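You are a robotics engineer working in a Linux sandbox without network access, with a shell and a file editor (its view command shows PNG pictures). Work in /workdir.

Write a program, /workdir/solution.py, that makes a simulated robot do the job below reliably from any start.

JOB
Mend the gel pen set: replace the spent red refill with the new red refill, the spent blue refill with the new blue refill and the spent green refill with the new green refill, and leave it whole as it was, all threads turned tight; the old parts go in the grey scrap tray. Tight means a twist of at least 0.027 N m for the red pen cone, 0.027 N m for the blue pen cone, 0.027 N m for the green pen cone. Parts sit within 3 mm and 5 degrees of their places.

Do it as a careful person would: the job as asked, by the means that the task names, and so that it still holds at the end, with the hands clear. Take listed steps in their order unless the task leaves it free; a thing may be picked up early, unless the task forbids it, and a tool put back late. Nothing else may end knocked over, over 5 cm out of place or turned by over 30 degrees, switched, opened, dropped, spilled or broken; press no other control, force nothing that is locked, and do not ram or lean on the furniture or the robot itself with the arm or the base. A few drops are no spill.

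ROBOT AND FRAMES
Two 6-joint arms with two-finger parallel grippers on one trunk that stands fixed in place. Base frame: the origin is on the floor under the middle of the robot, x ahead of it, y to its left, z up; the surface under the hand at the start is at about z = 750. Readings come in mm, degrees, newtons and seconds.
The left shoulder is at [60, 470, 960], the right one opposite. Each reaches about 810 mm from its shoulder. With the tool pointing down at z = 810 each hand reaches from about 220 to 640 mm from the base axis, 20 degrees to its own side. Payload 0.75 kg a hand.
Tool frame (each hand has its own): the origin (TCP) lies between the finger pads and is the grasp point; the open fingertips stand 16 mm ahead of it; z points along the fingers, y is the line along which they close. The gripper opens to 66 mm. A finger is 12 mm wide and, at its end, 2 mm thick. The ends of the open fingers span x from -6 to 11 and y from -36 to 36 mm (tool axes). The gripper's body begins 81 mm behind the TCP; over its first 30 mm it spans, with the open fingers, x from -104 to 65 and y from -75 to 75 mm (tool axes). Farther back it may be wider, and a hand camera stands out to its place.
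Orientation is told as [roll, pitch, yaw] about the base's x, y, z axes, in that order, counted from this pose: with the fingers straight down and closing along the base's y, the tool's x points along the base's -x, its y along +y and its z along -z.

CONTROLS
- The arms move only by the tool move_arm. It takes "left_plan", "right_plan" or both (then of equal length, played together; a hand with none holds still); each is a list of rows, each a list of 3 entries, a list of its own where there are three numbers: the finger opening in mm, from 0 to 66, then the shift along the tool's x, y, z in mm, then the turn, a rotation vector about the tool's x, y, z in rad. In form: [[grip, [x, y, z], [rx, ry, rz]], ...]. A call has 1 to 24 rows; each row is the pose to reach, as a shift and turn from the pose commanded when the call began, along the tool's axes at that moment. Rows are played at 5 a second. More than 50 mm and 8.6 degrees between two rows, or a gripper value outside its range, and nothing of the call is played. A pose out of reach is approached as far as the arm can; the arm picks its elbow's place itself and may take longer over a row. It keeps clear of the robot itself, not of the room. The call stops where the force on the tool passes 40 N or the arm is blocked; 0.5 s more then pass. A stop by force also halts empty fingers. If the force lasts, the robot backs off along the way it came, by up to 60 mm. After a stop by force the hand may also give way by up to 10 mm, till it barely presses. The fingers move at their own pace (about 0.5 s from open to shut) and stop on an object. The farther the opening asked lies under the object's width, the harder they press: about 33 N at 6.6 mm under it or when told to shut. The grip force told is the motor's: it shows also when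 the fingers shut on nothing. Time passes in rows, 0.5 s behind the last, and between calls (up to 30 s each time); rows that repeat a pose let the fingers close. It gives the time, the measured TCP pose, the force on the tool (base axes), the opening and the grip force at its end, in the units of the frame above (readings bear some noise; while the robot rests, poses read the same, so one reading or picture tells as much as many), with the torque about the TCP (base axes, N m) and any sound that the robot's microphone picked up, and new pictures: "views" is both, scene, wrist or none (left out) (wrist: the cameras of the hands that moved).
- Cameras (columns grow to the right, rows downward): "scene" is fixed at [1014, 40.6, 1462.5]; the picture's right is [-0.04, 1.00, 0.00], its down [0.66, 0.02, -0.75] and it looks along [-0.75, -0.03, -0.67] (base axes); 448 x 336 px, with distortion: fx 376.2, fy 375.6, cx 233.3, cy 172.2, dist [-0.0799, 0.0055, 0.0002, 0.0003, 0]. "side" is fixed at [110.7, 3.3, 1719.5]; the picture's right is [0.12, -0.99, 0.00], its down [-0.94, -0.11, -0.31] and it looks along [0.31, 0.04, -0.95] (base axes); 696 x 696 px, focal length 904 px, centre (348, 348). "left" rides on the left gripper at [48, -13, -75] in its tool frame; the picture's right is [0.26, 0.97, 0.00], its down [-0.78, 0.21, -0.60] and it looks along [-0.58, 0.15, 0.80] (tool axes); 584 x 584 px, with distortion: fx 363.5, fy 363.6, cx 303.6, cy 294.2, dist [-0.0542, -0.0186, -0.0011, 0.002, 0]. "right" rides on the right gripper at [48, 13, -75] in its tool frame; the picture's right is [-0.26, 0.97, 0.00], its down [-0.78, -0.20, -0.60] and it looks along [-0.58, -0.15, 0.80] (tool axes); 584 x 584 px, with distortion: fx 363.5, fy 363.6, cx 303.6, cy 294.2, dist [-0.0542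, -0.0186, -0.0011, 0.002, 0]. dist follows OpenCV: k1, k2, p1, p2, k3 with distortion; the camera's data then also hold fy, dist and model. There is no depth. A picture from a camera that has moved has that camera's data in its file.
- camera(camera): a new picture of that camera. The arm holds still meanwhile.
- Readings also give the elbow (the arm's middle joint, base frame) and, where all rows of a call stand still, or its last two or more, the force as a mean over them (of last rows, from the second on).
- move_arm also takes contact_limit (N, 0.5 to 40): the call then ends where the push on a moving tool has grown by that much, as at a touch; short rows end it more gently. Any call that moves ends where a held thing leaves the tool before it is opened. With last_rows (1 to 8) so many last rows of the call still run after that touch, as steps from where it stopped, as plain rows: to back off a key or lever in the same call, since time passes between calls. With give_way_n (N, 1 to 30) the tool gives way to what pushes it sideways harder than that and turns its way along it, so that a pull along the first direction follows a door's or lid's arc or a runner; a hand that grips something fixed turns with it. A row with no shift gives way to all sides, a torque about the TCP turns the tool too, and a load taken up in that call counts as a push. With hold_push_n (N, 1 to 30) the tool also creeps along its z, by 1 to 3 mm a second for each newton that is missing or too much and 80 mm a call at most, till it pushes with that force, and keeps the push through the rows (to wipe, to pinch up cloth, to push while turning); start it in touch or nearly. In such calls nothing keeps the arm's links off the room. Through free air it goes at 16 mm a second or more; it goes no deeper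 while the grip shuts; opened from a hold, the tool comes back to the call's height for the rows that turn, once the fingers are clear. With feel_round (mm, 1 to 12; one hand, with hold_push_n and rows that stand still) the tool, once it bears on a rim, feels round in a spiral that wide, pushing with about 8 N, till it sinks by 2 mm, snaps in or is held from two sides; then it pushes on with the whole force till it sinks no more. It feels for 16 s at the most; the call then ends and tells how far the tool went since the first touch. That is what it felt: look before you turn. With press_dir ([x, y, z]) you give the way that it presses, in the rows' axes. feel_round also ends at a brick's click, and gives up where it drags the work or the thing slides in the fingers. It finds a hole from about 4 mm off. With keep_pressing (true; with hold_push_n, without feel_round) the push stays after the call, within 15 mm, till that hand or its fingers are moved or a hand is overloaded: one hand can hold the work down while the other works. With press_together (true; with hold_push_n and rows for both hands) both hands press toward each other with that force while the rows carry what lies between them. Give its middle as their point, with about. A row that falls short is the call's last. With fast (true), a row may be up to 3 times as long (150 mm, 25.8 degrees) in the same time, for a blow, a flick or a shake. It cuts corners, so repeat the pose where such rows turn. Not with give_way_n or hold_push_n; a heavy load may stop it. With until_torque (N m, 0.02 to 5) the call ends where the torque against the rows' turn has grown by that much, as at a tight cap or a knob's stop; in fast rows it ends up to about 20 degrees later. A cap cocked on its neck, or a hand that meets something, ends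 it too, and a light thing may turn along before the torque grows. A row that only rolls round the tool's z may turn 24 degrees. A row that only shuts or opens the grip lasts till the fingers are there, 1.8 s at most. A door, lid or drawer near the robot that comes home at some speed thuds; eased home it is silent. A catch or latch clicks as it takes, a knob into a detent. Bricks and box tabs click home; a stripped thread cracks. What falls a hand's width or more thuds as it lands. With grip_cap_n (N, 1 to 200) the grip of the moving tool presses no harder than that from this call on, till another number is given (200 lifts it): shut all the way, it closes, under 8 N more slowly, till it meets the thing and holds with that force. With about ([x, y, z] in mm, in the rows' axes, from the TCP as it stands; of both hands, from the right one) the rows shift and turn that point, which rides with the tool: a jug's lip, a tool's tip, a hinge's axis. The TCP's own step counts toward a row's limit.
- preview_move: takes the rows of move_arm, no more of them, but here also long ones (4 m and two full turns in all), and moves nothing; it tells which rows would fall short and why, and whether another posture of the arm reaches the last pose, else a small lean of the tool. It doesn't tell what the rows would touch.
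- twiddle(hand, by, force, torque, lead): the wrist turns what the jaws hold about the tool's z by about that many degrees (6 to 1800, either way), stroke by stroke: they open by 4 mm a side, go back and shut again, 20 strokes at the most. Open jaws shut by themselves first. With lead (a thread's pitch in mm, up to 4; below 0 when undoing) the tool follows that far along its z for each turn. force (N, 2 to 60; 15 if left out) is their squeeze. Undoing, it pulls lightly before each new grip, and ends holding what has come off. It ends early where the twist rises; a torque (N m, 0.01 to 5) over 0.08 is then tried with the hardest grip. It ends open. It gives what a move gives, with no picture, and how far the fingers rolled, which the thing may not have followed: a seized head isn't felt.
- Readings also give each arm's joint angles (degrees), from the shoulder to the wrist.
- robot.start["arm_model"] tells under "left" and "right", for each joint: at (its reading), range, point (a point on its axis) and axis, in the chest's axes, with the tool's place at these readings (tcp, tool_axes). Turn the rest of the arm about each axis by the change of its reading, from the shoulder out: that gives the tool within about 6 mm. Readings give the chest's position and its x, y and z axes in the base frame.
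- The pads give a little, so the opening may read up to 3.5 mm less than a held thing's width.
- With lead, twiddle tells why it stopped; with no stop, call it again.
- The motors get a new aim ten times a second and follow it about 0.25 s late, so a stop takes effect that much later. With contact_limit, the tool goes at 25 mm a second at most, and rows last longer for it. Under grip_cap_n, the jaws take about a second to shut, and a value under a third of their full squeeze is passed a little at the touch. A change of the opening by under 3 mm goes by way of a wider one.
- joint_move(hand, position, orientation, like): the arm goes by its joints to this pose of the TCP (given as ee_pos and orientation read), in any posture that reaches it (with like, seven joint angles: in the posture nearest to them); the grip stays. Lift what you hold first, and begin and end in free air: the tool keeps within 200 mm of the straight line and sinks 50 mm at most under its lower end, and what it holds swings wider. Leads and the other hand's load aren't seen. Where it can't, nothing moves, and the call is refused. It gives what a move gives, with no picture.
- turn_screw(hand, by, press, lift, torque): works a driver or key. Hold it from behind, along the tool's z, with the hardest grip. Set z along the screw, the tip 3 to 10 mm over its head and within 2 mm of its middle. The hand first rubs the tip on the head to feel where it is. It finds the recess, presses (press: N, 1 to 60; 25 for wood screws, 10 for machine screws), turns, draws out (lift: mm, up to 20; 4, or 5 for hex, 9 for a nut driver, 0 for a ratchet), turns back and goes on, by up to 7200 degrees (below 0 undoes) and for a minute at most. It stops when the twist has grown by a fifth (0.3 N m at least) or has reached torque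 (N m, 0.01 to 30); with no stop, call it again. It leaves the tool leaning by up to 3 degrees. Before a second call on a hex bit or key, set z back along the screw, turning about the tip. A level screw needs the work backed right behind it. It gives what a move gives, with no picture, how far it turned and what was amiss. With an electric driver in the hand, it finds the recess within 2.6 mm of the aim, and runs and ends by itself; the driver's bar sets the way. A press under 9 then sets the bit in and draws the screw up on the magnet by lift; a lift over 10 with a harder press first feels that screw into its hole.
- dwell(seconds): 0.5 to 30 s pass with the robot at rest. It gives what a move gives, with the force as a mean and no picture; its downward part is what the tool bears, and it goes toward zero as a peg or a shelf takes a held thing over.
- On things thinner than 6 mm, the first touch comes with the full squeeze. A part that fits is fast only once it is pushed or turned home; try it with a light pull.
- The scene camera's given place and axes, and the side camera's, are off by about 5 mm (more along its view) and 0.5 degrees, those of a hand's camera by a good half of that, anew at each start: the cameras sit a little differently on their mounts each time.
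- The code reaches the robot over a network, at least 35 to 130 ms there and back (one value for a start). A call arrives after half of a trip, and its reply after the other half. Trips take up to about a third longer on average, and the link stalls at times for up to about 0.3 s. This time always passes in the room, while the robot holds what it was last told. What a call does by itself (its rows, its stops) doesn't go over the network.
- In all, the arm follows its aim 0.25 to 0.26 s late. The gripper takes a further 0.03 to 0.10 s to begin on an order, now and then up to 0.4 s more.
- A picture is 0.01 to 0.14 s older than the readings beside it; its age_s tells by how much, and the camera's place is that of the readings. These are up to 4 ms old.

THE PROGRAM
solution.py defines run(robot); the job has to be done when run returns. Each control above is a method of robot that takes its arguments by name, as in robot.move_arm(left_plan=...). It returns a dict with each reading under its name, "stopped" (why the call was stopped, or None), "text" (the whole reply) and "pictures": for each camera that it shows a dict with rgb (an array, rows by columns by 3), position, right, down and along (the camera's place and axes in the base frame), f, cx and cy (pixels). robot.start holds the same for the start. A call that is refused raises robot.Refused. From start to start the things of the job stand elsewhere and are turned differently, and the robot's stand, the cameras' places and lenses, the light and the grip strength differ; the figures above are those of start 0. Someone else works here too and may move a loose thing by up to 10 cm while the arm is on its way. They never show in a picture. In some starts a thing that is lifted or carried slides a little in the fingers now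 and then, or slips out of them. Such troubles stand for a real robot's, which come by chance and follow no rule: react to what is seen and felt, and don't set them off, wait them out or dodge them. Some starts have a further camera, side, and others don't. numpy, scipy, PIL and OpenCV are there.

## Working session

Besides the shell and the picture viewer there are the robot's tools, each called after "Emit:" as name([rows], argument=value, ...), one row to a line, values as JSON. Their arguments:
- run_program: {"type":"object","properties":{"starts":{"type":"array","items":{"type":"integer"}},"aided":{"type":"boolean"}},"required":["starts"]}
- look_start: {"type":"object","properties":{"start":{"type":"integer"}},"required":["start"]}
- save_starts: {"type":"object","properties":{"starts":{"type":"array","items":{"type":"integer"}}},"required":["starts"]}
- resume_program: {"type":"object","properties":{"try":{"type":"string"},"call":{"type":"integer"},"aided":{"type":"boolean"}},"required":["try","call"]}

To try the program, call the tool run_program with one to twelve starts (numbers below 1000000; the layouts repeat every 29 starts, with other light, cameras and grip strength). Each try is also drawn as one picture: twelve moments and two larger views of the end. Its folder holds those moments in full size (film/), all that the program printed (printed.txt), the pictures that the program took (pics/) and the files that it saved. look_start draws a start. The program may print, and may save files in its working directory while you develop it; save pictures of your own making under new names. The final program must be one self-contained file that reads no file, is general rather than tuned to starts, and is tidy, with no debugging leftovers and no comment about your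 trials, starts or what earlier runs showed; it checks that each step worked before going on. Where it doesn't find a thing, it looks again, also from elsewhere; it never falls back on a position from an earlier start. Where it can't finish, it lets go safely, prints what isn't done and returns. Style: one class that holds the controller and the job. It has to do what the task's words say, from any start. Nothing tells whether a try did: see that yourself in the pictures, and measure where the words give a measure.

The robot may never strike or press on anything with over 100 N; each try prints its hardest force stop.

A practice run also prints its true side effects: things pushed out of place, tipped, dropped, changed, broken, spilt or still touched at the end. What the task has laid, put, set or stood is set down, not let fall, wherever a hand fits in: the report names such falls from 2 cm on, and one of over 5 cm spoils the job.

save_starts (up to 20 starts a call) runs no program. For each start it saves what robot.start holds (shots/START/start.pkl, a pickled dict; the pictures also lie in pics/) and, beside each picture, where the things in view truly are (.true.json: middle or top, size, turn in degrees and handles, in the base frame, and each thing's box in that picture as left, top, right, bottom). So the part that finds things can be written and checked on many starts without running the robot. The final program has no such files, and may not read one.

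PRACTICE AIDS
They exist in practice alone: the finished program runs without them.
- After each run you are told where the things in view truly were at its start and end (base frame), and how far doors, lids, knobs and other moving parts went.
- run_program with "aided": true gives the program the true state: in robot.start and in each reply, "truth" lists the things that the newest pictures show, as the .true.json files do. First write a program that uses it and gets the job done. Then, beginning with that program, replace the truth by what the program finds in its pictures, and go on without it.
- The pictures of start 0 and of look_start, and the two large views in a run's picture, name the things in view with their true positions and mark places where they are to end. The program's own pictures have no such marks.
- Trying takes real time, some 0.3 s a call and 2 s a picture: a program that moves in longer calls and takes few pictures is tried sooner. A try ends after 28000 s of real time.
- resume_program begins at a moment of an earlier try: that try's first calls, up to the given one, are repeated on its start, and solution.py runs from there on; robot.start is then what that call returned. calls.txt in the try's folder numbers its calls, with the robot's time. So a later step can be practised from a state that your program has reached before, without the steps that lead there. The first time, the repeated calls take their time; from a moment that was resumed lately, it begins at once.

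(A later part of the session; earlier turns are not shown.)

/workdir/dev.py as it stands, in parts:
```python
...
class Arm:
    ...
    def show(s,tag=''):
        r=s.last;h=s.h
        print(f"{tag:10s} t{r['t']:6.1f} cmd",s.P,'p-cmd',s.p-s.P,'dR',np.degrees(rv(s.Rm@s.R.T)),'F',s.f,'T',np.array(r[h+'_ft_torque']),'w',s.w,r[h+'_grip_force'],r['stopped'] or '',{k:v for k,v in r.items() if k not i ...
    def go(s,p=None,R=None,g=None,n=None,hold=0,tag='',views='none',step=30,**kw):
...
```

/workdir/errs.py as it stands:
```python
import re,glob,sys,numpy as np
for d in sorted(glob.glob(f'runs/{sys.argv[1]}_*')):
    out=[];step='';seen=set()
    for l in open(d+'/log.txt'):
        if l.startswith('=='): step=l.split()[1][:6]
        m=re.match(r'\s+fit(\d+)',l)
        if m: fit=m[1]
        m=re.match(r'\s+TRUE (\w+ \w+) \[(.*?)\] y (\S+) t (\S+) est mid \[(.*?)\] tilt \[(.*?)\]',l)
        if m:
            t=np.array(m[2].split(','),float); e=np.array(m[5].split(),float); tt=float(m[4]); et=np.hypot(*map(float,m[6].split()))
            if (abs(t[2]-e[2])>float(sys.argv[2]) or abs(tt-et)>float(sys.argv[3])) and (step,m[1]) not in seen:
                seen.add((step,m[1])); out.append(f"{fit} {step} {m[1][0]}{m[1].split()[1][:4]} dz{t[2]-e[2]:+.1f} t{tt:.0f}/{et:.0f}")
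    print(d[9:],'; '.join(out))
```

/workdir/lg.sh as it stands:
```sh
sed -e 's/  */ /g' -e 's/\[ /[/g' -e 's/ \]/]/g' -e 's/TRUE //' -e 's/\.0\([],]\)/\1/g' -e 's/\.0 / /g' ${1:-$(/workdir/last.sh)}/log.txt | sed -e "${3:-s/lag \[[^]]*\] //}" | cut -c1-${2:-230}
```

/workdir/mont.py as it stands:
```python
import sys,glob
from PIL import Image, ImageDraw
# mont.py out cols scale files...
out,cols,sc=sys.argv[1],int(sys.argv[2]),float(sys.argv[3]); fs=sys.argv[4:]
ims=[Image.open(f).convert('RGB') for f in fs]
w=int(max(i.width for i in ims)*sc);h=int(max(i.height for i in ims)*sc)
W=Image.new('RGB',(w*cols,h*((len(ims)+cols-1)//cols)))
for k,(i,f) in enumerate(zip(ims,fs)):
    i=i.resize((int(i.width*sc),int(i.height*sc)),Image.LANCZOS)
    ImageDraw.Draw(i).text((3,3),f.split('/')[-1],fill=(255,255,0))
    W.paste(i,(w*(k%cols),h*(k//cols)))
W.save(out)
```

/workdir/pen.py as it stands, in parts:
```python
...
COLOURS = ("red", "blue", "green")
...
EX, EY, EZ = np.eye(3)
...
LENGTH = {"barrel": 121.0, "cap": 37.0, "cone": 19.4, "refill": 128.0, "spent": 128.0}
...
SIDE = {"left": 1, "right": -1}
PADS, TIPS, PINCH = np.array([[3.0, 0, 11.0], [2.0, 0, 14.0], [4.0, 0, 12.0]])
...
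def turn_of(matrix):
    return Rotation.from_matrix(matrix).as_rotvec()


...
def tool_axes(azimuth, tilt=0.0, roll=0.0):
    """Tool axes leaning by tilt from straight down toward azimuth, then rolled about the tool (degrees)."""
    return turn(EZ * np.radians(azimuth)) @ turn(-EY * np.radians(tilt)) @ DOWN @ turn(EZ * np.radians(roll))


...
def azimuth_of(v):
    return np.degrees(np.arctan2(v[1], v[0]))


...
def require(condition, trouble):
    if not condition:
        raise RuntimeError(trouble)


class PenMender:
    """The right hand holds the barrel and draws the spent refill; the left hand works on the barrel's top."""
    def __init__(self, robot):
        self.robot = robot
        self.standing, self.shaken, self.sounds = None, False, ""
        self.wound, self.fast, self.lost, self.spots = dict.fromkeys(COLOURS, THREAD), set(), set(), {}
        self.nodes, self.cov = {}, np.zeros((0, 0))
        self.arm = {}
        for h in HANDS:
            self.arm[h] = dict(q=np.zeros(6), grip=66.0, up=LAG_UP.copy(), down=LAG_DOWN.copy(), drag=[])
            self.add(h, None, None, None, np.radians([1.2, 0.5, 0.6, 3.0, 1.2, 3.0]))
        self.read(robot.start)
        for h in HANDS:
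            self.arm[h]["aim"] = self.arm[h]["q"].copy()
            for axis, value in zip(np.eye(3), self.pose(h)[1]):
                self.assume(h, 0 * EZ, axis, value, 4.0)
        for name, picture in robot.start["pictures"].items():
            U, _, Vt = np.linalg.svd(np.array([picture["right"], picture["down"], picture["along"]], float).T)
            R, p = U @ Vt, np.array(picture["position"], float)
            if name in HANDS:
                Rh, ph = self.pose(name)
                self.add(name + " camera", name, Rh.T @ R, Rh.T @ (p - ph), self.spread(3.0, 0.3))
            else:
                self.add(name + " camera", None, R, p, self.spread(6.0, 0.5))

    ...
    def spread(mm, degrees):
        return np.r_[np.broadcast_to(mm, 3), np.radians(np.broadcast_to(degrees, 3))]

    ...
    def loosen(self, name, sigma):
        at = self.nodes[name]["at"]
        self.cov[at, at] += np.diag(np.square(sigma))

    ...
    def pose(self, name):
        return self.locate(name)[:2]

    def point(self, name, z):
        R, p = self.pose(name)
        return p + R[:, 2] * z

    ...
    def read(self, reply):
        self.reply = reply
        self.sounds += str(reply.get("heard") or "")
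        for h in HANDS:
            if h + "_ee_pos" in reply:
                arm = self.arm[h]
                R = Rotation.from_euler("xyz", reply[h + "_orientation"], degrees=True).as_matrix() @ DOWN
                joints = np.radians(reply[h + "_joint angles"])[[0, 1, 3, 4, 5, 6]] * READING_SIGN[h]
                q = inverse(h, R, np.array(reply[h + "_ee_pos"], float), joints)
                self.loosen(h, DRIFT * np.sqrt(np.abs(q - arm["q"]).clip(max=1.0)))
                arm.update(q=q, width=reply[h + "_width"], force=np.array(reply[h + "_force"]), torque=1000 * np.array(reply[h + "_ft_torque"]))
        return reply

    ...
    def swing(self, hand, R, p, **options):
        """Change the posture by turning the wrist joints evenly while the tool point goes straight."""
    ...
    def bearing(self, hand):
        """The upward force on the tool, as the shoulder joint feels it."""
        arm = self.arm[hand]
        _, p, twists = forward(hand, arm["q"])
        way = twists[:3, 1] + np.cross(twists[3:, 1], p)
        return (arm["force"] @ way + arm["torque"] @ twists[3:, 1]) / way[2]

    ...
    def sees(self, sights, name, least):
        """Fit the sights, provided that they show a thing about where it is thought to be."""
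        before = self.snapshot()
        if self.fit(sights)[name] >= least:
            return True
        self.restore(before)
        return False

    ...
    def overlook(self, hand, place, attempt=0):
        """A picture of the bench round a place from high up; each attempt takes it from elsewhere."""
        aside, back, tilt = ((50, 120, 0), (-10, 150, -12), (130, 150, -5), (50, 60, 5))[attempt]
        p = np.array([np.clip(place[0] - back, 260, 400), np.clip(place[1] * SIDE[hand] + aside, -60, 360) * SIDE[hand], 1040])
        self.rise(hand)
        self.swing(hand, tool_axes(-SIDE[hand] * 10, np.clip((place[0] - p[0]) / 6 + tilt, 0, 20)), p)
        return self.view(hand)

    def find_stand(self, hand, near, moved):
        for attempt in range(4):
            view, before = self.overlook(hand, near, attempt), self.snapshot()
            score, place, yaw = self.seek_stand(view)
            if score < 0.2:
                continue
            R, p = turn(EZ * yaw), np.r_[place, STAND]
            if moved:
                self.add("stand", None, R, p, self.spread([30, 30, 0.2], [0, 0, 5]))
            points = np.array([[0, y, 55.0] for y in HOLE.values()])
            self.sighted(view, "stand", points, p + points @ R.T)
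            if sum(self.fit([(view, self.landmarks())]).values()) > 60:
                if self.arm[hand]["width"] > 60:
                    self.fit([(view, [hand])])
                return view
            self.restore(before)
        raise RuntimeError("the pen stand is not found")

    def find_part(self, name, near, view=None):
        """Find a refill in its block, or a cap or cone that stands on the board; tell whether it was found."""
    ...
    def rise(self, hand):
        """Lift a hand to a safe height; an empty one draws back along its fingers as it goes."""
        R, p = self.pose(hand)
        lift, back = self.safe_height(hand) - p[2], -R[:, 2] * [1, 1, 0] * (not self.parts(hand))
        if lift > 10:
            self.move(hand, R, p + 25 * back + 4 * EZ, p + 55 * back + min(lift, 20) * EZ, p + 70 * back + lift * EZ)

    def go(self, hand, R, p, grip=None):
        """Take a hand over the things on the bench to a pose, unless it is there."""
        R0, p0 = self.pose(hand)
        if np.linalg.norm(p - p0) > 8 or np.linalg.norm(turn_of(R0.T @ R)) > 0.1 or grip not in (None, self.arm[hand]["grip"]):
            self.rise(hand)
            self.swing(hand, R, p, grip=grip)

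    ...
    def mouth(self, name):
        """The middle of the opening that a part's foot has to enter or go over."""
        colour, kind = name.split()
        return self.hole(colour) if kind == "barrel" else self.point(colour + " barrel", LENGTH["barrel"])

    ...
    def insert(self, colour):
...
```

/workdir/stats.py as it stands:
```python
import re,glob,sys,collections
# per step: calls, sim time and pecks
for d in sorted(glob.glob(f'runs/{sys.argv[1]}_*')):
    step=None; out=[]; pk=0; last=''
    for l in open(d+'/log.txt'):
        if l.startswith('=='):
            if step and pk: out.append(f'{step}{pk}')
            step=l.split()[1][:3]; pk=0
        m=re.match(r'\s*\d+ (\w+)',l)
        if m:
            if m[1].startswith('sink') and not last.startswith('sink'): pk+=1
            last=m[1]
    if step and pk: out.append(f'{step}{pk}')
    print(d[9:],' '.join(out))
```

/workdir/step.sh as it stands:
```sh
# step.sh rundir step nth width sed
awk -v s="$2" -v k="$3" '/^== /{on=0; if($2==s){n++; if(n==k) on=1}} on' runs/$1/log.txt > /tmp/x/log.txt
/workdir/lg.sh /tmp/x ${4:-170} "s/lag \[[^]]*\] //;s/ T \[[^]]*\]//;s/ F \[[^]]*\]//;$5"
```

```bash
        along = Rt[:, 0] * np.sign(Rt[:, 0] @ (pt - SHOULDER["right"]))
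        foot = pt - 64 * along + Rt[:, 1] * HOLE[colour] * 0.18 + 11 * EZ
        R, p = self.carrying("right", spent, tool_axes(azimuth_of(along)), foot, along)
        self.swing("right", R, p + 180 * EZ)
        for height, step in ((45, 30), (0, 10)):
            self.move("right", R, p + height * EZ, step=step)
            require(np.mean(self.tray_floor(self.view("right")) > self.grey + 0.5) < 0.2, "the scrap tray is not where it was")
        require(self.holds("right", spent), f"the {spent} has left the fingers")
        self.fingers("right", 14)
        self.attach(spent, "tray", self.spread(0, 0))
        self.rise("right")

    # cap, cone and new refill, in the left hand
    def travel(self, place, grip=None, axes=UPRIGHT):
        """Bring the left hand high over a place."""
        self.go("left", axes, np.r_[place[:2], self.safe_height("left")], grip)

    def come_over(self, name, height, others, roll=0):
        """Bring the open left fingertips from above round an upright part, to a height along it."""
        self.travel(self.point(name, 0), 22)
        self.move("left", UPRIGHT, self.point(name, height + 50) - UPRIGHT @ TIPS)
        self.loosen(name, self.spread([1.5, 1.5, 0], 0) * (not others))
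        self.expect(["left"], name, others)
        R = UPRIGHT @ turn(np.radians(roll) * EZ)
        if roll:
            self.roll(roll, 22)
            self.expect(["left"], name, others)
        self.move("left", R, self.point(name, height + 16) - R @ TIPS, self.point(name, height + 2) - R @ TIPS, step=12)
        self.expect(HANDS if others else ["left"], name, others)

    def pull_off(self, name, height, lift):
        """Lift the gripped cap or cone off its barrel."""
        barrel, (R, p) = self.parent(name), self.pose("left")
        self.hold("left", name, height)
        self.standing = None
        self.move("left", R, p + lift * EZ, step=6, learn=False)
        self.check_held("left", name, HANDS, [barrel])
        if self.relative(name, barrel)[1][2] < 130:
            self.move("left", R, p, step=6, learn=False)
            self.fingers("left", 22)
            raise RuntimeError(f"the {name} does not come off")

    def park(self, colour):
        """Stand what the left hand holds on the board."""
        name = self.parts("left")[0]
        spot = self.spots[name] if name in self.spots else self.clear_spot(PARKING[name.split()[1]], 32)
        self.travel(spot)
        self.move("left", *self.carrying("left", name, UPRIGHT, spot + (60 if name in self.spots else 18) * EZ))
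        self.check_held("left", name, ["left"])
        R, p = self.carrying("left", name, UPRIGHT, spot)
        require(self.set_down("left", R, p), f"the {name} does not reach the board")
        axes, foot = self.pose(name)
        self.fingers("left", 22)
        self.add(name, None, turn(EZ * np.radians(azimuth_of(axes[:, 0]))), np.r_[foot[:2], BOARD], self.spread([1.5, 1.5, 0.3], [0, 0, 10]))
        self.move("left", R, p + 40 * EZ)
        self.expect(["left"], name)

    def pick(self, name, height, force):
        """Take a part that stands on the board, unless it is held already."""
        if self.parent(name) is None:
            self.come_over(name, height, [])
            self.close_on("left", TIPS, name, height, force)
            self.hold("left", name, height)
            R, p = self.pose("left")
            self.move("left", R, p + 20 * EZ, step=8)
            self.check_held("left", name, ["left"])

    def bring_over(self, name, barrel, height, axes):
        self.travel(self.point(barrel, 0), axes=axes)
        self.move("left", *self.carrying("left", name, axes, self.point(barrel, height + 6), self.pose(barrel)[0][:, 2]), step=8)
        self.check_held("left", name, HANDS, [barrel])
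        self.steer("left", self.relative(name, "left")[1], self.point(barrel, height), (1.0, 1.0, 2.5))

    def roll(self, degrees, grip, rise=0.0, **options):
        """Move the left fingers, then roll the wrist about the line through the fingertips' grip point."""
        arm = self.arm["left"]
        path = [self.relax("left")] * 2 if grip != arm["grip"] else [arm["aim"]]
        R0, p0, _ = forward("left", path[0])
        n = int(np.ceil(abs(degrees) / 23))
        for k in np.arange(1, n + 1) / n:
            R = R0 @ turn(np.radians(degrees) * k * EZ)
            path.append(inverse("left", R, p0 + (R0 - R) @ TIPS + rise * k * EZ, path[-1]))
        if grip == arm["grip"]:
            return self.play("left", path[1:], **options)
        return self.play("left", path, [arm["grip"]] + [grip] * (n + 1), **options)

    def wind(self, colour, degrees):
        """Keep track of the cone's height as it is turned on or off."""
        cone = colour + " cone"
        self.wound[colour] = max(self.wound[colour] + degrees, 0)
        self.set_home(cone, self.spread([0.1, 0.1, 0.6], 0))
        self.nodes[cone]["p"] = (SEAT["cone"] + max(THREAD - self.wound[colour], 0) * LEAD) * EZ
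        require(self.holds("left", cone), f"the {cone} has left the fingers")

    def twist(self):
        """The torque that the left wrist bears about its tool, in N m."""
        arm, torques = self.arm["left"], []
        for _ in range(5):
            self.read(self.robot.dwell(seconds=0.5))
            torques.append(-arm["torque"] @ forward("left", arm["q"])[0][:, 2] / 1000)
        return np.mean(torques)

    def uncap(self, colour):
        cap = colour + " cap"
        self.come_over(cap, 22, [colour + " barrel"])
        self.close_on("left", TIPS, cap, 22)
        self.pull_off(cap, 22, 42)

    def uncone(self, colour):
        barrel, cone = colour + " barrel", colour + " cone"
        self.come_over(cone, 6, [barrel], 300)
        for stroke in range(3):
            if stroke:
                self.roll(300, 23)
                self.expect(["left"], cone, [barrel])
            self.close_on("left", TIPS, cone, 6, TWIST_GRIP)
            self.roll(-300, 0, 300 * LEAD)
            self.wind(colour, -300)
        self.expect(HANDS, cone, [barrel])
        self.fingers("left", 0)
        self.pull_off(cone, 6, 28)

    def fetch_refill(self, colour):
        refill = colour + " refill"
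        block = [name for name in self.parts(None) if name.endswith("refill") and name not in self.lost]
        R = tool_axes(azimuth_of(self.point(refill, 0) - SHOULDER["left"]), 13)
        self.go("left", R, self.point(refill, 185) - R @ PINCH, 18)
        self.loosen(refill, self.spread([1.5, 1.5, 0], 0))
        self.expect(["left"], refill, block, 15)
        self.move("left", R, self.point(refill, 135) - R @ PINCH)
        self.expect(["left"], refill, block, 15)
        self.move("left", R, self.point(refill, 109.5) - R @ PINCH, step=10)
        self.expect(["left"], refill, least=15)
        self.spots[refill] = self.point(refill, 0)
        self.close_on("left", PINCH, refill, 109)
        self.hold("left", refill, 109)
        R, p = self.pose("left")
        self.move("left", R, p + 45 * EZ, step=10)
        self.move("left", R, p + 155 * EZ)
        self.check_held("left", refill, ["left"])

    def insert(self, colour):
        refill, barrel = colour + " refill", colour + " barrel"
        axes = tool_axes(azimuth_of(self.work - SHOULDER["left"]), 13)
        self.swing("left", *self.carrying("left", refill, axes, self.point(barrel, 148)))
        self.check_held("left", refill, HANDS, [barrel])
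        self.seat("left", refill, axes, HANDS, [barrel], 0.5, 12)
        for above in (62, 32, 8):
            R, p = self.carrying("left", refill, axes, self.mouth(refill), self.pose(barrel)[0][:, 2])
            Rp, pp = self.relative(refill, "left")
            p = p + self.pose(barrel)[0][:, 2] * (above - (PINCH - pp) @ Rp[:, 2])
            self.move("left", R, p, step=8, learn=False)
            if above > 8:
                self.check_held("left", refill, HANDS, [barrel])
        self.fingers("left", 16)
        self.set_home(refill, self.spread([0.3, 0.3, 0.5], 0))
        self.move("left", R, p + 45 * EZ, step=12)
        self.expect(HANDS, refill, [barrel], 4)

    def cone_on(self, colour):
        barrel, cone = colour + " barrel", colour + " cone"
        self.pick(cone, 5.5, TWIST_GRIP)
        self.bring_over(cone, barrel, 140, UPRIGHT)
        self.seat("left", cone, UPRIGHT, HANDS, [barrel], 0.7, 5, 4.0)
        self.wind(colour, -self.wound[colour])

    def tighten(self, colour):
        """Turn the cone on until the wrist feels it stop, then on till the pads slip, and measure the twist."""
        barrel, cone, arm = colour + " barrel", colour + " cone", self.arm["left"]
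        if not self.holds("left", cone):
            self.come_over(cone, 5.5, [barrel])
        signs = 0
        for stroke in range(6):
            if not self.holds("left", cone):
                self.close_on("left", TIPS, cone, 5.5, TWIST_GRIP + 2 * max(stroke - 2, 0))
            start, twist = arm["q"][5], 0.0
            if self.wound[colour] < 450:
                self.roll(300, 0, -300 * LEAD)
            else:
                signs += self.roll(200, 0, -120 * LEAD, until_torque=0.02)
                for _ in range(2):
                    self.roll(45, 0)
                    twist = self.twist()
                    signs += twist > TIGHT + FRICTION
                    if twist > TIGHT + FRICTION and signs > 1:
                        break
            turned = np.degrees(arm["q"][5] - start)
            self.wind(colour, turned)
            self.roll(-turned, 23)
            self.expect(HANDS, cone, [barrel])
            if twist > TIGHT + FRICTION and signs > 1:
                break
        self.standing = None
        if twist > TIGHT + FRICTION and signs > 1 and self.wound[colour] > THREAD:
            print(f"The {cone} is tight: the wrist felt {twist:.3f} N m after {self.wound[colour]:.0f} degrees.")
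            self.fast.add(cone)
        else:
            self.uncone(colour)
            raise RuntimeError(f"the {cone} did not screw home")

    def cap_on(self, colour):
        barrel, cap = colour + " barrel", colour + " cap"
        self.pick(cap, 22, 200)
        clip = self.pose(barrel)[0].T @ UPRIGHT @ self.relative(cap, "left")[0][:, 0]
        axes = turn(EZ * np.radians(np.clip(-azimuth_of(clip), -25, 25))) @ UPRIGHT
        self.bring_over(cap, barrel, 136, axes)
        self.sounds = ""
        self.seat("left", cap, axes, HANDS, [barrel], 0.7, 4, 9.0)
        R, p = self.carrying("left", cap, axes, self.point(barrel, SEAT["cap"]), self.pose(barrel)[0][:, 2])
        if "snap" not in self.sounds:
            self.set_down("left", R, p, 20.0, until="snap")
        self.fingers("left", 22)
        self.set_home(cap, self.spread([0.1, 0.1, 0.3 if "snap" in self.sounds else 2], 0))
        self.move("left", R, p + 55 * EZ)
        require("snap" in self.sounds, f"the {cap} does not snap on")
        self.fast.add(cap)
        self.expect(["left"], cap, [barrel])

    # the job
    def recover(self, colour):
        """Get empty hands clear, and find again whatever has moved or has left the fingers."""
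        for hand in HANDS:
            for name in self.parts(hand):
                if not self.holds(hand, name):
                    offset = self.point(name, 0) - self.mouth(name)
                    if np.hypot(*offset[:2]) < 8 and offset[2] < (20 if name.endswith(("cap", "cone")) else 3):
                        self.set_home(name, self.spread([0.3, 0.3, 1.5], 0))
                    else:
                        self.attach(name, None, self.spread(0, 0))
                        self.lost.add(name)
            if not self.parts(hand):
                self.fingers(hand, max(self.arm[hand]["grip"], 22))
            if colour + " barrel" not in self.parts(hand):
                self.rest(hand)
        self.standing = None
        view = self.overlook("left", self.point("stand", 0))
        self.loosen("stand", self.spread([2, 2, 0], [0, 0, 1]))
        if not self.sees([(view, self.landmarks())], "stand", 35):
            self.find_stand("left", self.point("stand", 0), True)
        for name in self.parts(None):
            if name.startswith(colour) and name.split()[1] in PROFILE:
                self.lost = self.lost - {name} if self.find_part(name, self.point(name, 0)) else self.lost | {name}
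        self.shaken = False

    def next_step(self, colour, giving_up):
        """The step that a pen needs next, told from where its parts are; None when there is none."""
        barrel = colour + " barrel"
        fitted, left, right = ({name.split()[1] for name in self.parts(parent)} for parent in (barrel, "left", "right"))
        if self.shaken:
            return self.recover
        if "spent" in right:
            return self.scrap
        if giving_up or any(name.startswith(colour) and not name.endswith("spent") for name in self.lost):
            step, needs = None, None
        elif "spent" in fitted:
            step, needs = self.uncap if "cap" in fitted else self.uncone if "cone" in fitted else self.draw_spent, None
        elif "refill" not in fitted:
            step, needs = self.insert if "refill" in left else self.fetch_refill, "refill"
        elif colour + " cone" not in self.fast:
            step, needs = self.tighten if "cone" in fitted else self.cone_on, "cone"
        elif colour + " cap" not in self.fast:
            step, needs = self.uncap if "cap" in fitted else self.cap_on, "cap"
        else:
            step, needs = None, None
        if left - {needs}:
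            return self.park
        if step in (None, self.draw_spent):
            return self.put_back if right else step
        return step if self.standing else self.to_work if right else self.grip_barrel

    def mend(self, colour):
        """Work through the steps of one pen. After too many troubles, only put down what the hands hold."""
        troubles = 0
        while step := self.next_step(colour, troubles > 8):
            try:
                step(colour)
            except (RuntimeError, self.robot.Refused) as trouble:
                print(f"Trouble with the {colour} pen: {str(trouble).replace('spent', 'spent refill')}.")
                troubles, self.shaken = troubles + 1, True
                require(troubles < 13, f"the {colour} pen cannot be put down")

    def let_go(self):
        """Lower what the hands still hold onto whatever lies beneath, and open them."""
        for hand in HANDS:
            try:
                for name in self.parts(hand):
                    R, p = self.pose(hand)
                    self.set_down(hand, R, p - 3 * EZ, most=self.point(name, 0)[2] - BOARD + 10)
                    self.attach(name, None, self.spread(0, 0))
                self.fingers(hand, max(self.arm[hand]["grip"], 22))
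                self.rest(hand)
            except (RuntimeError, self.robot.Refused) as trouble:
                print(f"The {hand} hand does not get clear: {trouble}.")

    def undone(self, colour):
        barrel = colour + " barrel"
        if colour + " refill" not in self.nodes:
            return ["nothing is done"]
        checks = {"the spent refill is not in the tray": self.parent(colour + " spent") == "tray",
                  "the new refill is not in the pen": self.parent(colour + " refill") == barrel,
                  "the cone is not tight": colour + " cone" in self.fast, "the cap is not snapped on": colour + " cap" in self.fast,
                  "the pen is not in the stand": self.parent(barrel) == "stand"}
        return [fault for fault, done in checks.items() if not done]

    def run(self):
        try:
            self.survey()
            for colour in COLOURS:
                self.mend(colour)
        except (RuntimeError, self.robot.Refused) as trouble:
            print(f"Stopping: {trouble}.")
        self.let_go()
        for colour in COLOURS:
            print(f"The {colour} pen: {'; '.join(self.undone(colour)) or 'mended'}.")


def run(robot):
    PenMender(robot).run()
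E
python3 - <<'E'
s=open('/workdir/head.py').read().replace("TIGHT = 0.027\n","TIGHT, FRICTION = 0.027, 0.018\n")+open('/workdir/tail.py').read()
open('/workdir/pen.py','w').write(s)
E
rm head.py tail.py; python3 -c "import pen"; wc -l pen.py; python3 -m pyflakes pen.py 2>&1 | head
```

```text
1307 pen.py
python3.13: No module named pyflakes
```

```bash
cd /workdir && cat > ed.py <<'E'
class Ed:
    def __init__(s,f='pen.py'): s.f=f; s.s=open(f).read()
    def __call__(s,a,b,n=1):
        assert s.s.count(a)==n,(a,s.s.count(a)); s.s=s.s.replace(a,b); open(s.f,'w').write(s.s)
E
python3 - <<'E'
from ed import Ed
rep=Ed()
rep('''        self.rise(hand)
        self.swing(hand, tool_axes(-SIDE[hand] * 10, np.clip((place[0] - p[0]) / 6 + tilt, 0, 20)), p)''','''        self.go(hand, tool_axes(-SIDE[hand] * 10, np.clip((place[0] - p[0]) / 6 + tilt, 0, 20)), p)''')
rep('''                    self.fit([(view, [hand])])
                return view
''','''                    self.fit([(view, [hand])])
                return
''')
rep('''    def find_part(self, name, near, view=None):''','''    def find_part(self, name, near):''')
rep('''            view = view if view and not attempt else self.overlook("left", near, attempt)
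''','''            view = self.overlook("left", near, attempt)
''')
rep('''        view = self.find_stand("left", self.point("stand", 0) + 60 * EY, not known)
        for c in COLOURS:
            require(self.find_part(c + " refill", self.point("stand", 0) + [-40, 200, 0], view), f"the new {c} refill is not found")
            view = view if self.pose("left")[1] is view else self.view("left")
''','''        self.find_stand("left", self.point("stand", 0) + 60 * EY, not known)
        beside = self.point("stand", 0) + [-80, 170, 0]
        for c in COLOURS:
            require(self.find_part(c + " refill", beside), f"the new {c} refill is not found")
''')
rep('''                self.lost = self.lost - {name} if self.find_part(name, self.point(name, 0)) else self.lost | {name}
''','''                near = self.point(name, 0)
                self.loosen(name, self.spread([2, 2, 0], 0))
                if self.sees([(self.overlook("left", near), [name])], name, 14) or self.find_part(name, near):
                    self.lost.discard(name)
''')
rep('''        except (RuntimeError, self.robot.Refused) as trouble:
            print(f"Stopping''','''        except Exception as trouble:
            print(f"Stopping''')
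E
cat > dbg.py <<'E'
import numpy as np, cv2, pickle, time, sys, traceback, builtins
from PIL import Image
import pen
from pen import *
np.set_printoptions(precision=2,suppress=True,linewidth=220)
LOG=open('log.txt','w',buffering=1) if '/runs/' in __import__('os').getcwd() else sys.stdout
def log(*a): builtins.print(*a,file=LOG)
def both(*a):
    log('PRINT',*a); builtins.print(*a)
    if sys.exc_info()[0] not in (None,RuntimeError): log(traceback.format_exc())
pen.print=both
def node_of(k):
    w=k.split()
    return w[1]+' spent' if w[0]=='spent' else w[1]+' refill' if w[0]=='new' else 'tray' if 'tray' in k else 'stand' if k=='pen stand' else k.replace(' pen','')
SAVE=LOG is not sys.stdout
def overlay(s,view):
    im=cv2.resize(np.clip(view['rgb']*1.4,0,255).astype(np.uint8),None,fx=2,fy=2,interpolation=cv2.INTER_CUBIC)
    for v,name,(rows,off,found,nrm,u),dil in s.seen:
        if v is view:
            for uu,o,f,n in zip(u,off,found,nrm):
                cv2.circle(im,tuple(np.int32(uu*2+1)),1,(255,255,0) if f and abs(o-dil)<1 else (0,255,255),-1)
                if f and abs(o-dil)>=1: cv2.circle(im,tuple(np.int32((uu+o*n)*2+1)),1,(255,0,255),-1)
    return Image.fromarray(im)
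def summary(s):
    return ' '.join(f"{v['camera'][0].upper()}:{name[0]+name.split()[-1][:4] if ' ' in name else name[:4]} {int((m[2]&(abs(m[1]-dil)<1)).sum())}/{len(m[1])}" for v,name,m,dil in s.seen if len(m[1])>3)
class Counter:
    def __init__(s,r): s.r=r; s.n=0; s.start=r.start; s.Refused=r.Refused
    def __getattr__(s,k):
        def f(**a):
            out=getattr(s.r,k)(**a); s.n+=1; return out
        return f
SKIP=('robot','seen','reply','last','multi')
class Dbg:
    nfit=0; nmark=0; last=None; multi=None; colour=''
    def mark(s,label):
        log('MARK',label,'call',s.robot.n)
        d={k:v for k,v in s.__dict__.items() if k not in SKIP}; d['reply']={k:v for k,v in s.reply.items() if k!='pictures'}
        pickle.dump((d,s.robot.n),open(f'state_{label}.pkl','wb'))
    @classmethod
    def resume(c,robot,run,label):
        s=c.__new__(c); d,n=pickle.load(open(f'/workdir/runs/{run}/state_{label}.pkl','rb')); s.__dict__.update(d); s.robot=Counter(robot); s.robot.n=n; return s
    def dump(s,sights):
        s.nfit+=1
        if SAVE: pickle.dump(({k:v for k,v in s.__dict__.items() if k not in SKIP},[({**v,'rgb':v['rgb'].astype(np.uint8)},n) for v,n in sights],s.reply.get('truth')),open(f'fit{s.nfit:03d}.pkl','wb'))
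    def fit(s,sights):
        again=sights is s.last; s.last=sights
        if not again: s.dump(sights)
        a=super().fit(sights)
        if s.multi is not None: s.multi.append(a)
        if not again:
            log(f'  fit{s.nfit:03d}',summary(s)); s.tr(*a)
        return a
    def check_held(s,hand,name,*a,**k):
        s.multi=[]; old=dict(s.nodes[name])
        try: return super().check_held(hand,name,*a,**k)
        finally:
            c=[m[name] for m in s.multi]; s.multi=None; n=s.nodes[name]
            if c:
                slide=(n['p']-PADS)@n['R'][:,2]-(old['p']-PADS)@old['R'][:,2]; piv=np.degrees(turn_of(n['R']@old['R'].T)[1])
                other=max(c[1:])-6>c[0]
                log('  held',name,c,'slide %.1f pivot %.1f'%(slide,piv),'OTHERGUESS' if other else '')
                if other: s.tr(name)
    def tray_floor(s,view):
        s.dump([(view,[])]); w=super().tray_floor(view); log(f'  tray{s.nfit:03d}',len(w),np.percentile(w,[10,50,80,100]) if len(w) else ''); return w
    def seat(s,hand,name,*a,**k):
        super().seat(hand,name,*a,**k); log('  seated',name,(s.point(name,0)-s.mouth(name)).round(1))
    def twist(s):
        t=super().twist(); log('  twist %.3f'%t); return t
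    def tr(s,*names):
        for t in s.reply.get('truth') or []:
            n=node_of(t['name'])
            if n in names and n.startswith(s.colour) and s.colour and n in s.nodes:
                R,p=s.pose(n)
                log('     TRUE',n,t.get('centre',t.get('top')),'y',t['yaw'],'t',t.get('tilt'),f"est mid {(p+R[:,2]*LENGTH[n.split()[1]]/2).round(1)} tilt {np.degrees(R[:2,2]).round(1)}"+(' yaw %.0f'%(azimuth_of(R[:,0])-90) if n.endswith('cap') else ''))
    def show(s,h,tag=''):
        a=s.arm[h];r=s.reply;R,p=s.pose(h)
        log(f"{s.robot.n:3d} {tag:7s}{h[0]} t{r['t']:6.1f} p",p.round(1),'lag',np.degrees(a['aim']-a['q']).round(1),'F',a['force'],'T',r[h+'_ft_torque'],'B %.1f'%s.bearing(h),'w',a['width'],r.get(h+'_grip_force'),(r['stopped'] or '')[:70],r.get('heard') or '')
    def play(s,h,*a,**k):
        f=sys._getframe(1)
        while f.f_code.co_name in('follow',): f=f.f_back
        try: return super().play(h,*a,**k)
        finally: s.show(h,f.f_code.co_name)
    def steer(s,h,local,goal,*a,**k):
        r=super().steer(h,local,goal,*a,**k); R,p=s.pose(h); log('    miss',(goal-p-R@local).round(1),'steps',r); return r

STEPS='survey grip_barrel to_work uncap uncone park put_back draw_spent scrap fetch_refill insert cone_on tighten cap_on recover let_go'.split()
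def marked(cls):
    for n in STEPS:
        def f(s,*a,n=n,**k):
            if a: s.colour=a[0]
            log('==',n,*a)
            try: return getattr(super(cls,s),n)(*a,**k)
            finally: s.nmark+=1; s.mark(f'{s.nmark:02d}_{n}')
        setattr(cls,n,f)
    return cls
@marked
class X(Dbg,PenMender): pass
E
cat > full.py <<'E'
import sys; sys.path.insert(0,'/workdir')
from dbg import *
def run(robot):
    X(Counter(robot)).run()
E
cat > u.py <<'E'
import pickle,glob,sys
from dbg import *
def load(f):
    d,sights,truth=pickle.load(open(f,'rb')); s=PenMender.__new__(PenMender); s.__dict__.update(d)
    return s,[({**v,'rgb':v['rgb'].astype(np.float32)},n) for v,n in sights],truth
def draw(f,k=0,out=None):
    s,sights,truth=load(f); s.fit(sights); return overlay(s,sights[k][0])
E
cat > ov.py <<'E'
# ov.py run cols scale fit[:k]...
from u import *
import subprocess
fs=[]
for a in sys.argv[4:]:
    n,*k=a.split(':'); f=f'/tmp/x/fit{n}_{k[0] if k else 0}.png'; draw(f'runs/{sys.argv[1]}/fit{int(n):03d}.pkl',int(k[0]) if k else 0).save(f); fs.append(f)
subprocess.run(['python3','mont.py','m.png',sys.argv[2],sys.argv[3]]+fs)
E
cat > why.sh <<'E'
for d in /workdir/runs/$1_*; do echo "$(basename $d): $(grep -c '^==' $d/log.txt) steps, t$(grep -o ' t *[0-9.]* p' $d/log.txt | tail -1| tr -d ' tp') | $(grep -h '^PRINT\|Error' $d/log.txt | sed 's/PRINT //;s/ is tight: the wrist felt//;s/N m after //;s/ degrees//;s/The //;s/Trouble with the/!!/;s/ pen: mended/+/' | tr '\n' ' ' | cut -c1-900)"; done
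E
python3 - <<'E'
# offline check of the clip fit
from u import *
import re
for f in sorted(glob.glob('runs/031_start[12]0/fit*.pkl'))+sorted(glob.glob('runs/031_start5/fit*.pkl')):
    s,sights,truth=load(f)
    for n in sights[0][1]:
        if n.endswith('cap') and s.nodes[n]['parent'] in ('left',None) and sights[0][0]['camera']=='left camera':
            s.loosen(n,s.spread(0,[0,0,10])); a=s.fit(sights[:1])
            t=[t['yaw'] for t in truth if node_of(t['name'])==n]
            print(f"{f[14:16]}{n[0]}{'H' if s.nodes[n]['parent'] else 'P'} {t[0] if t else 0:.0f}/{azimuth_of(s.pose(n)[0][:,0])-90:.0f}",end='  ')
E
```

```text
10rH -76/-76  10rH -76/-76  10rP -76/-76  10rP -76/-77  10rP -76/-78  10rH -77/-77  10rH -77/-77  10rH -78/-78  10bH -72/-72  10bH -71/-70  10bP -71/-72  10bP -71/-73  10bP -71/-73  10bH -76/-76  10bH -76/-76  10gH -68/-66  10gH -67/-66  10gP -68/-69  10gP -68/-69  10gP -68/-69  10gH -68/-66  10gH -67/-65  10gH -67/-65  20rH -75/-76  20rH -100/-76  20rP -99/-90  20rP -99/-90  20rP -99/-90  20rH -101/-105  20rH -101/-93  20rH -101/-92  20bH -72/-72  20bH -72/-72  20bP -72/-72  20bP -72/-76  20bP -72/-75  20bH -75/-76  20bH -74/-76  20bH -74/-76  20gH -68/-69  20gH -68/-69  20gP -68/-68  20gP -68/-71  20gP -68/-70  20gH -70/-69  20gH -71/-75  20gH -71/-87  5/rH -74/-75  5/rH -74/-75  5/rP -74/-90  5/rP -74/-90  5/rP -74/-77  5/rH -78/-79  5/rH -79/-80  5/rH -79/-80  5/bH -70/-69  5/bH -71/-70  5/bP -71/-90  5/bP -71/-90  5/bP -71/-74  5/bH -77/-76  5/bH -76/-77  5/gH -69/-68  5/gH -54/-51  5/gP -54/-90  5/gP -54/-90  5/gP -54/-56  5/gH -56/-54  5/gH -56/-63  5/gH -56/-62  
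```

```bash
cd /workdir && cp full.py solution.py && rm -rf runs/02[0-9]_*/fit*.pkl
```

```text
(no output)
```

Emit:
run_program(starts=[131,139], aided=true)

```text
start 131: the program ran to its end; ended at 1189 s after 1141 calls; force stops 0; side effects: none; picture: runs/033_start131/film.png
truly, at the start (base frame, mm): red pen barrel middle [460.0, 0.0, 827.0], turned -90.0 degrees; new red refill middle [400.0, 100.0, 823.0], turned -90.0 degrees; blue pen barrel middle [460.0, -70.0, 827.0], turned -90.0 degrees; new blue refill middle [400.0, 200.0, 823.0], turned -90.0 degrees; green pen barrel middle [460.0, -140.0, 827.0], turned -90.0 degrees; new green refill middle [400.0, 150.0, 823.0], turned -90.0 degrees; red pen cone middle [460.0, 0.0, 890.0], turned -90.0 degrees; red pen cap middle [460.0, -1.0, 897.0], turned -90.0 degrees; blue pen cone middle [460.0, -70.0, 890.0], turned -90.0 degrees; blue pen cap middle [460.0, -71.0, 897.0], turned -90.0 degrees; green pen cone middle [460.0, -140.0, 890.0], turned -90.0 degrees; green pen cap middle [460.0, -141.0, 897.0], turned -90.0 degrees; spent red refill middle [460.0, 0.0, 839.0], turned -90.0 degrees; spent blue refill middle [460.0, -70.0, 839.0], turned -90.0 degrees; spent green refill middle [460.0, -140.0, 839.0], turned -90.0 degrees; grey scrap tray top [348.0, -63.0, 763.0], turned 173.0 degrees
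truly, at the end (base frame, mm): red pen barrel middle [461.0, 1.0, 827.0], turned -82.0 degrees; new red refill middle [460.0, 0.0, 839.0], turned -118.0 degrees; blue pen barrel middle [461.0, -69.0, 827.0], turned -87.0 degrees; new blue refill middle [461.0, -69.0, 839.0], turned -125.0 degrees; green pen barrel middle [460.0, -139.0, 827.0], turned -92.0 degrees; new green refill middle [460.0, -139.0, 839.0], turned -124.0 degrees; red pen cone middle [461.0, 1.0, 890.0], turned 87.0 degrees; red pen cap middle [461.0, -1.0, 897.0], turned -89.0 degrees; blue pen cone middle [461.0, -69.0, 890.0], turned 85.0 degrees; blue pen cap middle [461.0, -71.0, 897.0], turned -90.0 degrees; green pen cone middle [460.0, -139.0, 890.0], turned 92.0 degrees; green pen cap middle [460.0, -141.0, 897.0], turned -94.0 degrees; spent red refill middle [338.0, -61.0, 765.0], turned -9.0 degrees; spent blue refill middle [350.0, -61.0, 765.0], turned -9.0 degrees; spent green refill middle [363.0, -62.0, 766.0], turned -6.0 degrees; grey scrap tray top [348.0, -63.0, 763.0], turned 173.0 degrees
Trouble with the red pen: the fingers miss the red spent refill.
The red cone is tight: the wrist felt 0.068 N m after 780 degrees.
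The blue cone is tight: the wrist felt 0.078 N m after 760 degrees.
The green cone is tight: the wrist felt 0.097 N m after 803 degrees.
The red pen: mended.
The blue pen: mended.
The green pen: mended.

start 139: the program ran to its end; ended at 1131 s after 1068 calls; force stops 0; side effects: none; picture: runs/033_start139/film.png
truly, at the start (base frame, mm): red pen barrel middle [460.0, 100.0, 827.0], turned -90.0 degrees; new red refill middle [400.0, 200.0, 823.0], turned -90.0 degrees; blue pen barrel middle [460.0, 30.0, 827.0], turned -90.0 degrees; new blue refill middle [400.0, 300.0, 823.0], turned -90.0 degrees; green pen barrel middle [460.0, -40.0, 827.0], turned -90.0 degrees; new green refill middle [400.0, 250.0, 823.0], turned -90.0 degrees; red pen cone middle [460.0, 100.0, 890.0], turned -90.0 degrees; red pen cap middle [460.0, 99.0, 897.0], turned -90.0 degrees; blue pen cap middle [460.0, 29.0, 897.0], turned -90.0 degrees; green pen cone middle [460.0, -40.0, 890.0], turned -90.0 degrees; green pen cap middle [460.0, -41.0, 897.0], turned -90.0 degrees; spent green refill middle [460.0, -40.0, 839.0], turned -90.0 degrees; grey scrap tray top [390.0, -205.0, 763.0], turned -90.0 degrees; grey scrap tray middle [390.0, -205.0, 770.0], turned -90.0 degrees; pen stand middle [460.0, 30.0, 781.0], turned -90.0 degrees; gel pen work board middle [400.0, 30.0, 774.0], turned -90.0 degrees
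truly, at the end (base frame, mm): red pen barrel middle [461.0, 101.0, 827.0], turned -77.0 degrees; new red refill middle [461.0, 100.0, 839.0], turned -113.0 degrees; blue pen barrel middle [461.0, 31.0, 827.0], turned -82.0 degrees; new blue refill middle [461.0, 30.0, 839.0], turned -137.0 degrees; green pen barrel middle [461.0, -39.0, 827.0], turned -85.0 degrees; new green refill middle [460.0, -39.0, 839.0], turned -136.0 degrees; red pen cone middle [461.0, 101.0, 890.0], turned 89.0 degrees; red pen cap middle [461.0, 99.0, 897.0], turned -87.0 degrees; blue pen cone middle [461.0, 31.0, 890.0], turned 91.0 degrees; blue pen cap middle [461.0, 29.0, 897.0], turned -88.0 degrees; green pen cone middle [461.0, -39.0, 890.0], turned 86.0 degrees; green pen cap middle [461.0, -41.0, 897.0], turned -90.0 degrees; spent red refill middle [394.0, -191.0, 766.0], turned -89.0 degrees; spent blue refill middle [391.0, -201.0, 766.0], turned -90.0 degrees; spent green refill middle [392.0, -218.0, 766.0], turned -90.0 degrees; grey scrap tray top [390.0, -205.0, 763.0], turned -90.0 degrees
The red cone is tight: the wrist felt 0.092 N m after 763 degrees.
The blue cone is tight: the wrist felt 0.086 N m after 758 degrees.
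The green cone is tight: the wrist felt 0.108 N m after 774 degrees.
The red pen: mended.
The blue pen: mended.
The green pen: mended.
```

View /workdir/runs/033_start131/film.png

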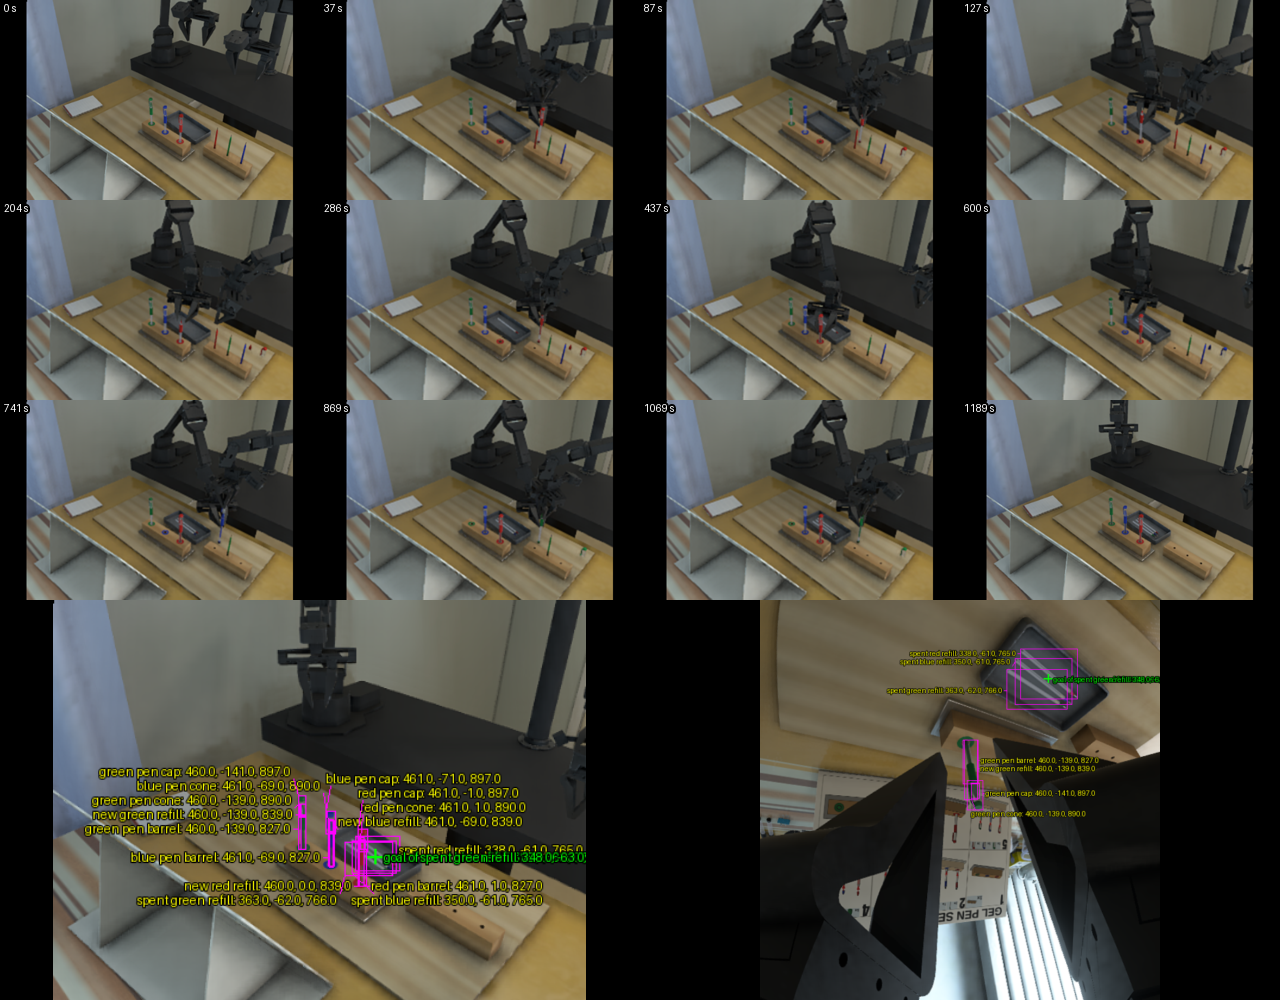

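```bash
cd /workdir; python3 stats.py 033; grep -h "tray[0-9]" runs/033_*/log.txt | tr '\n' ' '; echo; grep -h seated runs/033_*/log.txt | awk '{printf "%s %s %s %s %s;", $3,$4,$5,$6,$7}'; echo; grep -h "OTHERGUESS" runs/033_*/log.txt; grep -h twist runs/033_*/log.txt | tr '\n' ' '; echo; python3 errs.py 033 2.2 2.5; ./step.sh 033_start131 draw_spent 1 150
```

```text
start131 put2 ins1 con2 cap1 put2 put1 ins1 con2 cap1 put2 put3 ins2 con1 cap1 put1
start139 put1 ins1 con3 cap1 put2 put1 ins1 con1 cap1 put1 put1 ins2 con1 cap1 put1
  tray008 84 [-0.09 -0.09 -0.08 -0.06]   tray045 84 [-0.09 -0.09 -0.08 -0.06]   tray046 46 [-0.09 -0.08 -0.07  0.42]   tray047 35 [-0.09 -0.08 -0.07 -0.04]   tray120 84 [-0.09 -0.08 -0.07  0.09]   tray121 45 [-0.08 -0.07 -0.06  0.04]   tray122 36 [-0.08 -0.07 -0.05  0.07]   tray201 84 [-0.08 -0.07 -0.06  0.11]   tray202 44 [-0.08 -0.06 -0.05 -0.01]   tray203 33 [-0.08 -0.05 -0.04 -0.01]   tray008 84 [-0.03 -0.02 -0.02 -0.01]   tray036 84 [-0.03 -0.02 -0.02 -0.01]   tray037 44 [-0.02 -0.01 -0.    0.56]   tray038 33 [-0.02 -0.01 -0.    0.  ]   tray114 84 [-0.03 -0.02 -0.02  0.16]   tray115 41 [-0.02 -0.01  0.    0.38]   tray116 30 [-0.01 -0.01  0.01  0.57]   tray183 84 [-0.03 -0.02 -0.01  0.1 ]   tray184 42 [-0.02 -0.01  0.    0.12]   tray185 29 [-0.02 -0.    0.01  0.05] 
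barrel [ 1.9 1.1 -12.4];refill [ 0.1 -0.2 -13.1];cone [ 0.1 -0.3 -5.;cap [-0. -0.2 -6.7] ;barrel [ 1. -0.8 -12.5];barrel [ 0.4 -0.1 -10.6];refill [ -0.1 -0.7 -10.;cone [-0.1 -0.4 -4.8] ;cap [-0.3 -0.6 -7. ];barrel [ 1.1 -0.2 -11.8];barrel [ 1.2 -0.7 -11.8];refill [ 0.1 0.1 -10.8];cone [-0.1 -0.3 -4.8] ;cap [-0.4 -0.4 -7.7] ;barrel [ 3.9 1.5 -11.8];barrel [ 0.4 -0.1 -10.1];refill [ 0.1 -0.4 -11.4];cone [ 0.2 -0.3 -5.1];cap [ 0. -0.1 -6.8];barrel [ 1.3 -0.8 -12.3];barrel [ 0.9 -0. -10.9];refill [ 0.3 -0. -11.;cone [ 0.1 -0.2 -5.2];cap [ 0.2 0.2 -8.;barrel [ 0.8 0.3 -11.8];barrel [ 1. -0.2 -11.5];refill [-0.2 -0.3 -8.6] ;cone [ 0.2 -0.7 -4.6];cap [-0.3 0.4 -7.1] ;barrel [ 1.2 0.1 -11.2];
  held blue refill [56, 64, 60, 55, 42, 58, 58, 61, 9] slide -5.9 pivot 0.3 OTHERGUESS
  held green refill [21, 34, 38, 22, 36, 25, 38, 22, 23] slide -7.0 pivot -0.4 OTHERGUESS
  held blue refill [40, 47, 47, 39, 39, 42, 39, 41, 41] slide -11.8 pivot 0.6 OTHERGUESS
  twist 0.068   twist 0.078   twist 0.097   twist 0.092   twist 0.086   twist 0.108 
start131 130 insert brefi dz+5.0 t1/1; 218 insert grefi dz+1.2 t1/4
start139 128 insert brefi dz+11.7 t1/1
== draw_spent red
142 move r t 149.2 p [453.2 -6.1 899.2] B -6.3 w 19.8 0.1 
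 fit037 L:rbarr 29/34 L:stan 49/56 L:bcap 24/24 L:gcap 24/24 L:left 52/68 R:rbarr 26/34 R:bbarr 7/7 R:rspen 5/9
 red barrel [460, 1, 827] y -84 t 0 est mid [463.3 -0.1 827.5] tilt [-0. -0.2]
 red spent [460, 1, 839] y -84 t 0 est mid [463.3 -0.1 839.] tilt [-0. -0.2]
145 move r t 150.2 p [452.4 -5.3 900.6] B -5.6 w 19.8 0 
146 move r t 150.9 p [453.4 -5. 902.2] B -5.6 w 19.8 0 
 miss [-0.3 -0.2 -0.] steps 2
147 fingersr t 152.7 p [453.7 -3.8 904.3] B -0.3 w 0.6 32.5 
148 fingersr t 153.9 p [453.9 -4.2 905.1] B 1 w 19.5 0.1 
MARK 10_draw_spent call 148
PRINT Trouble with the red pen: the fingers miss the red spent refill.
```

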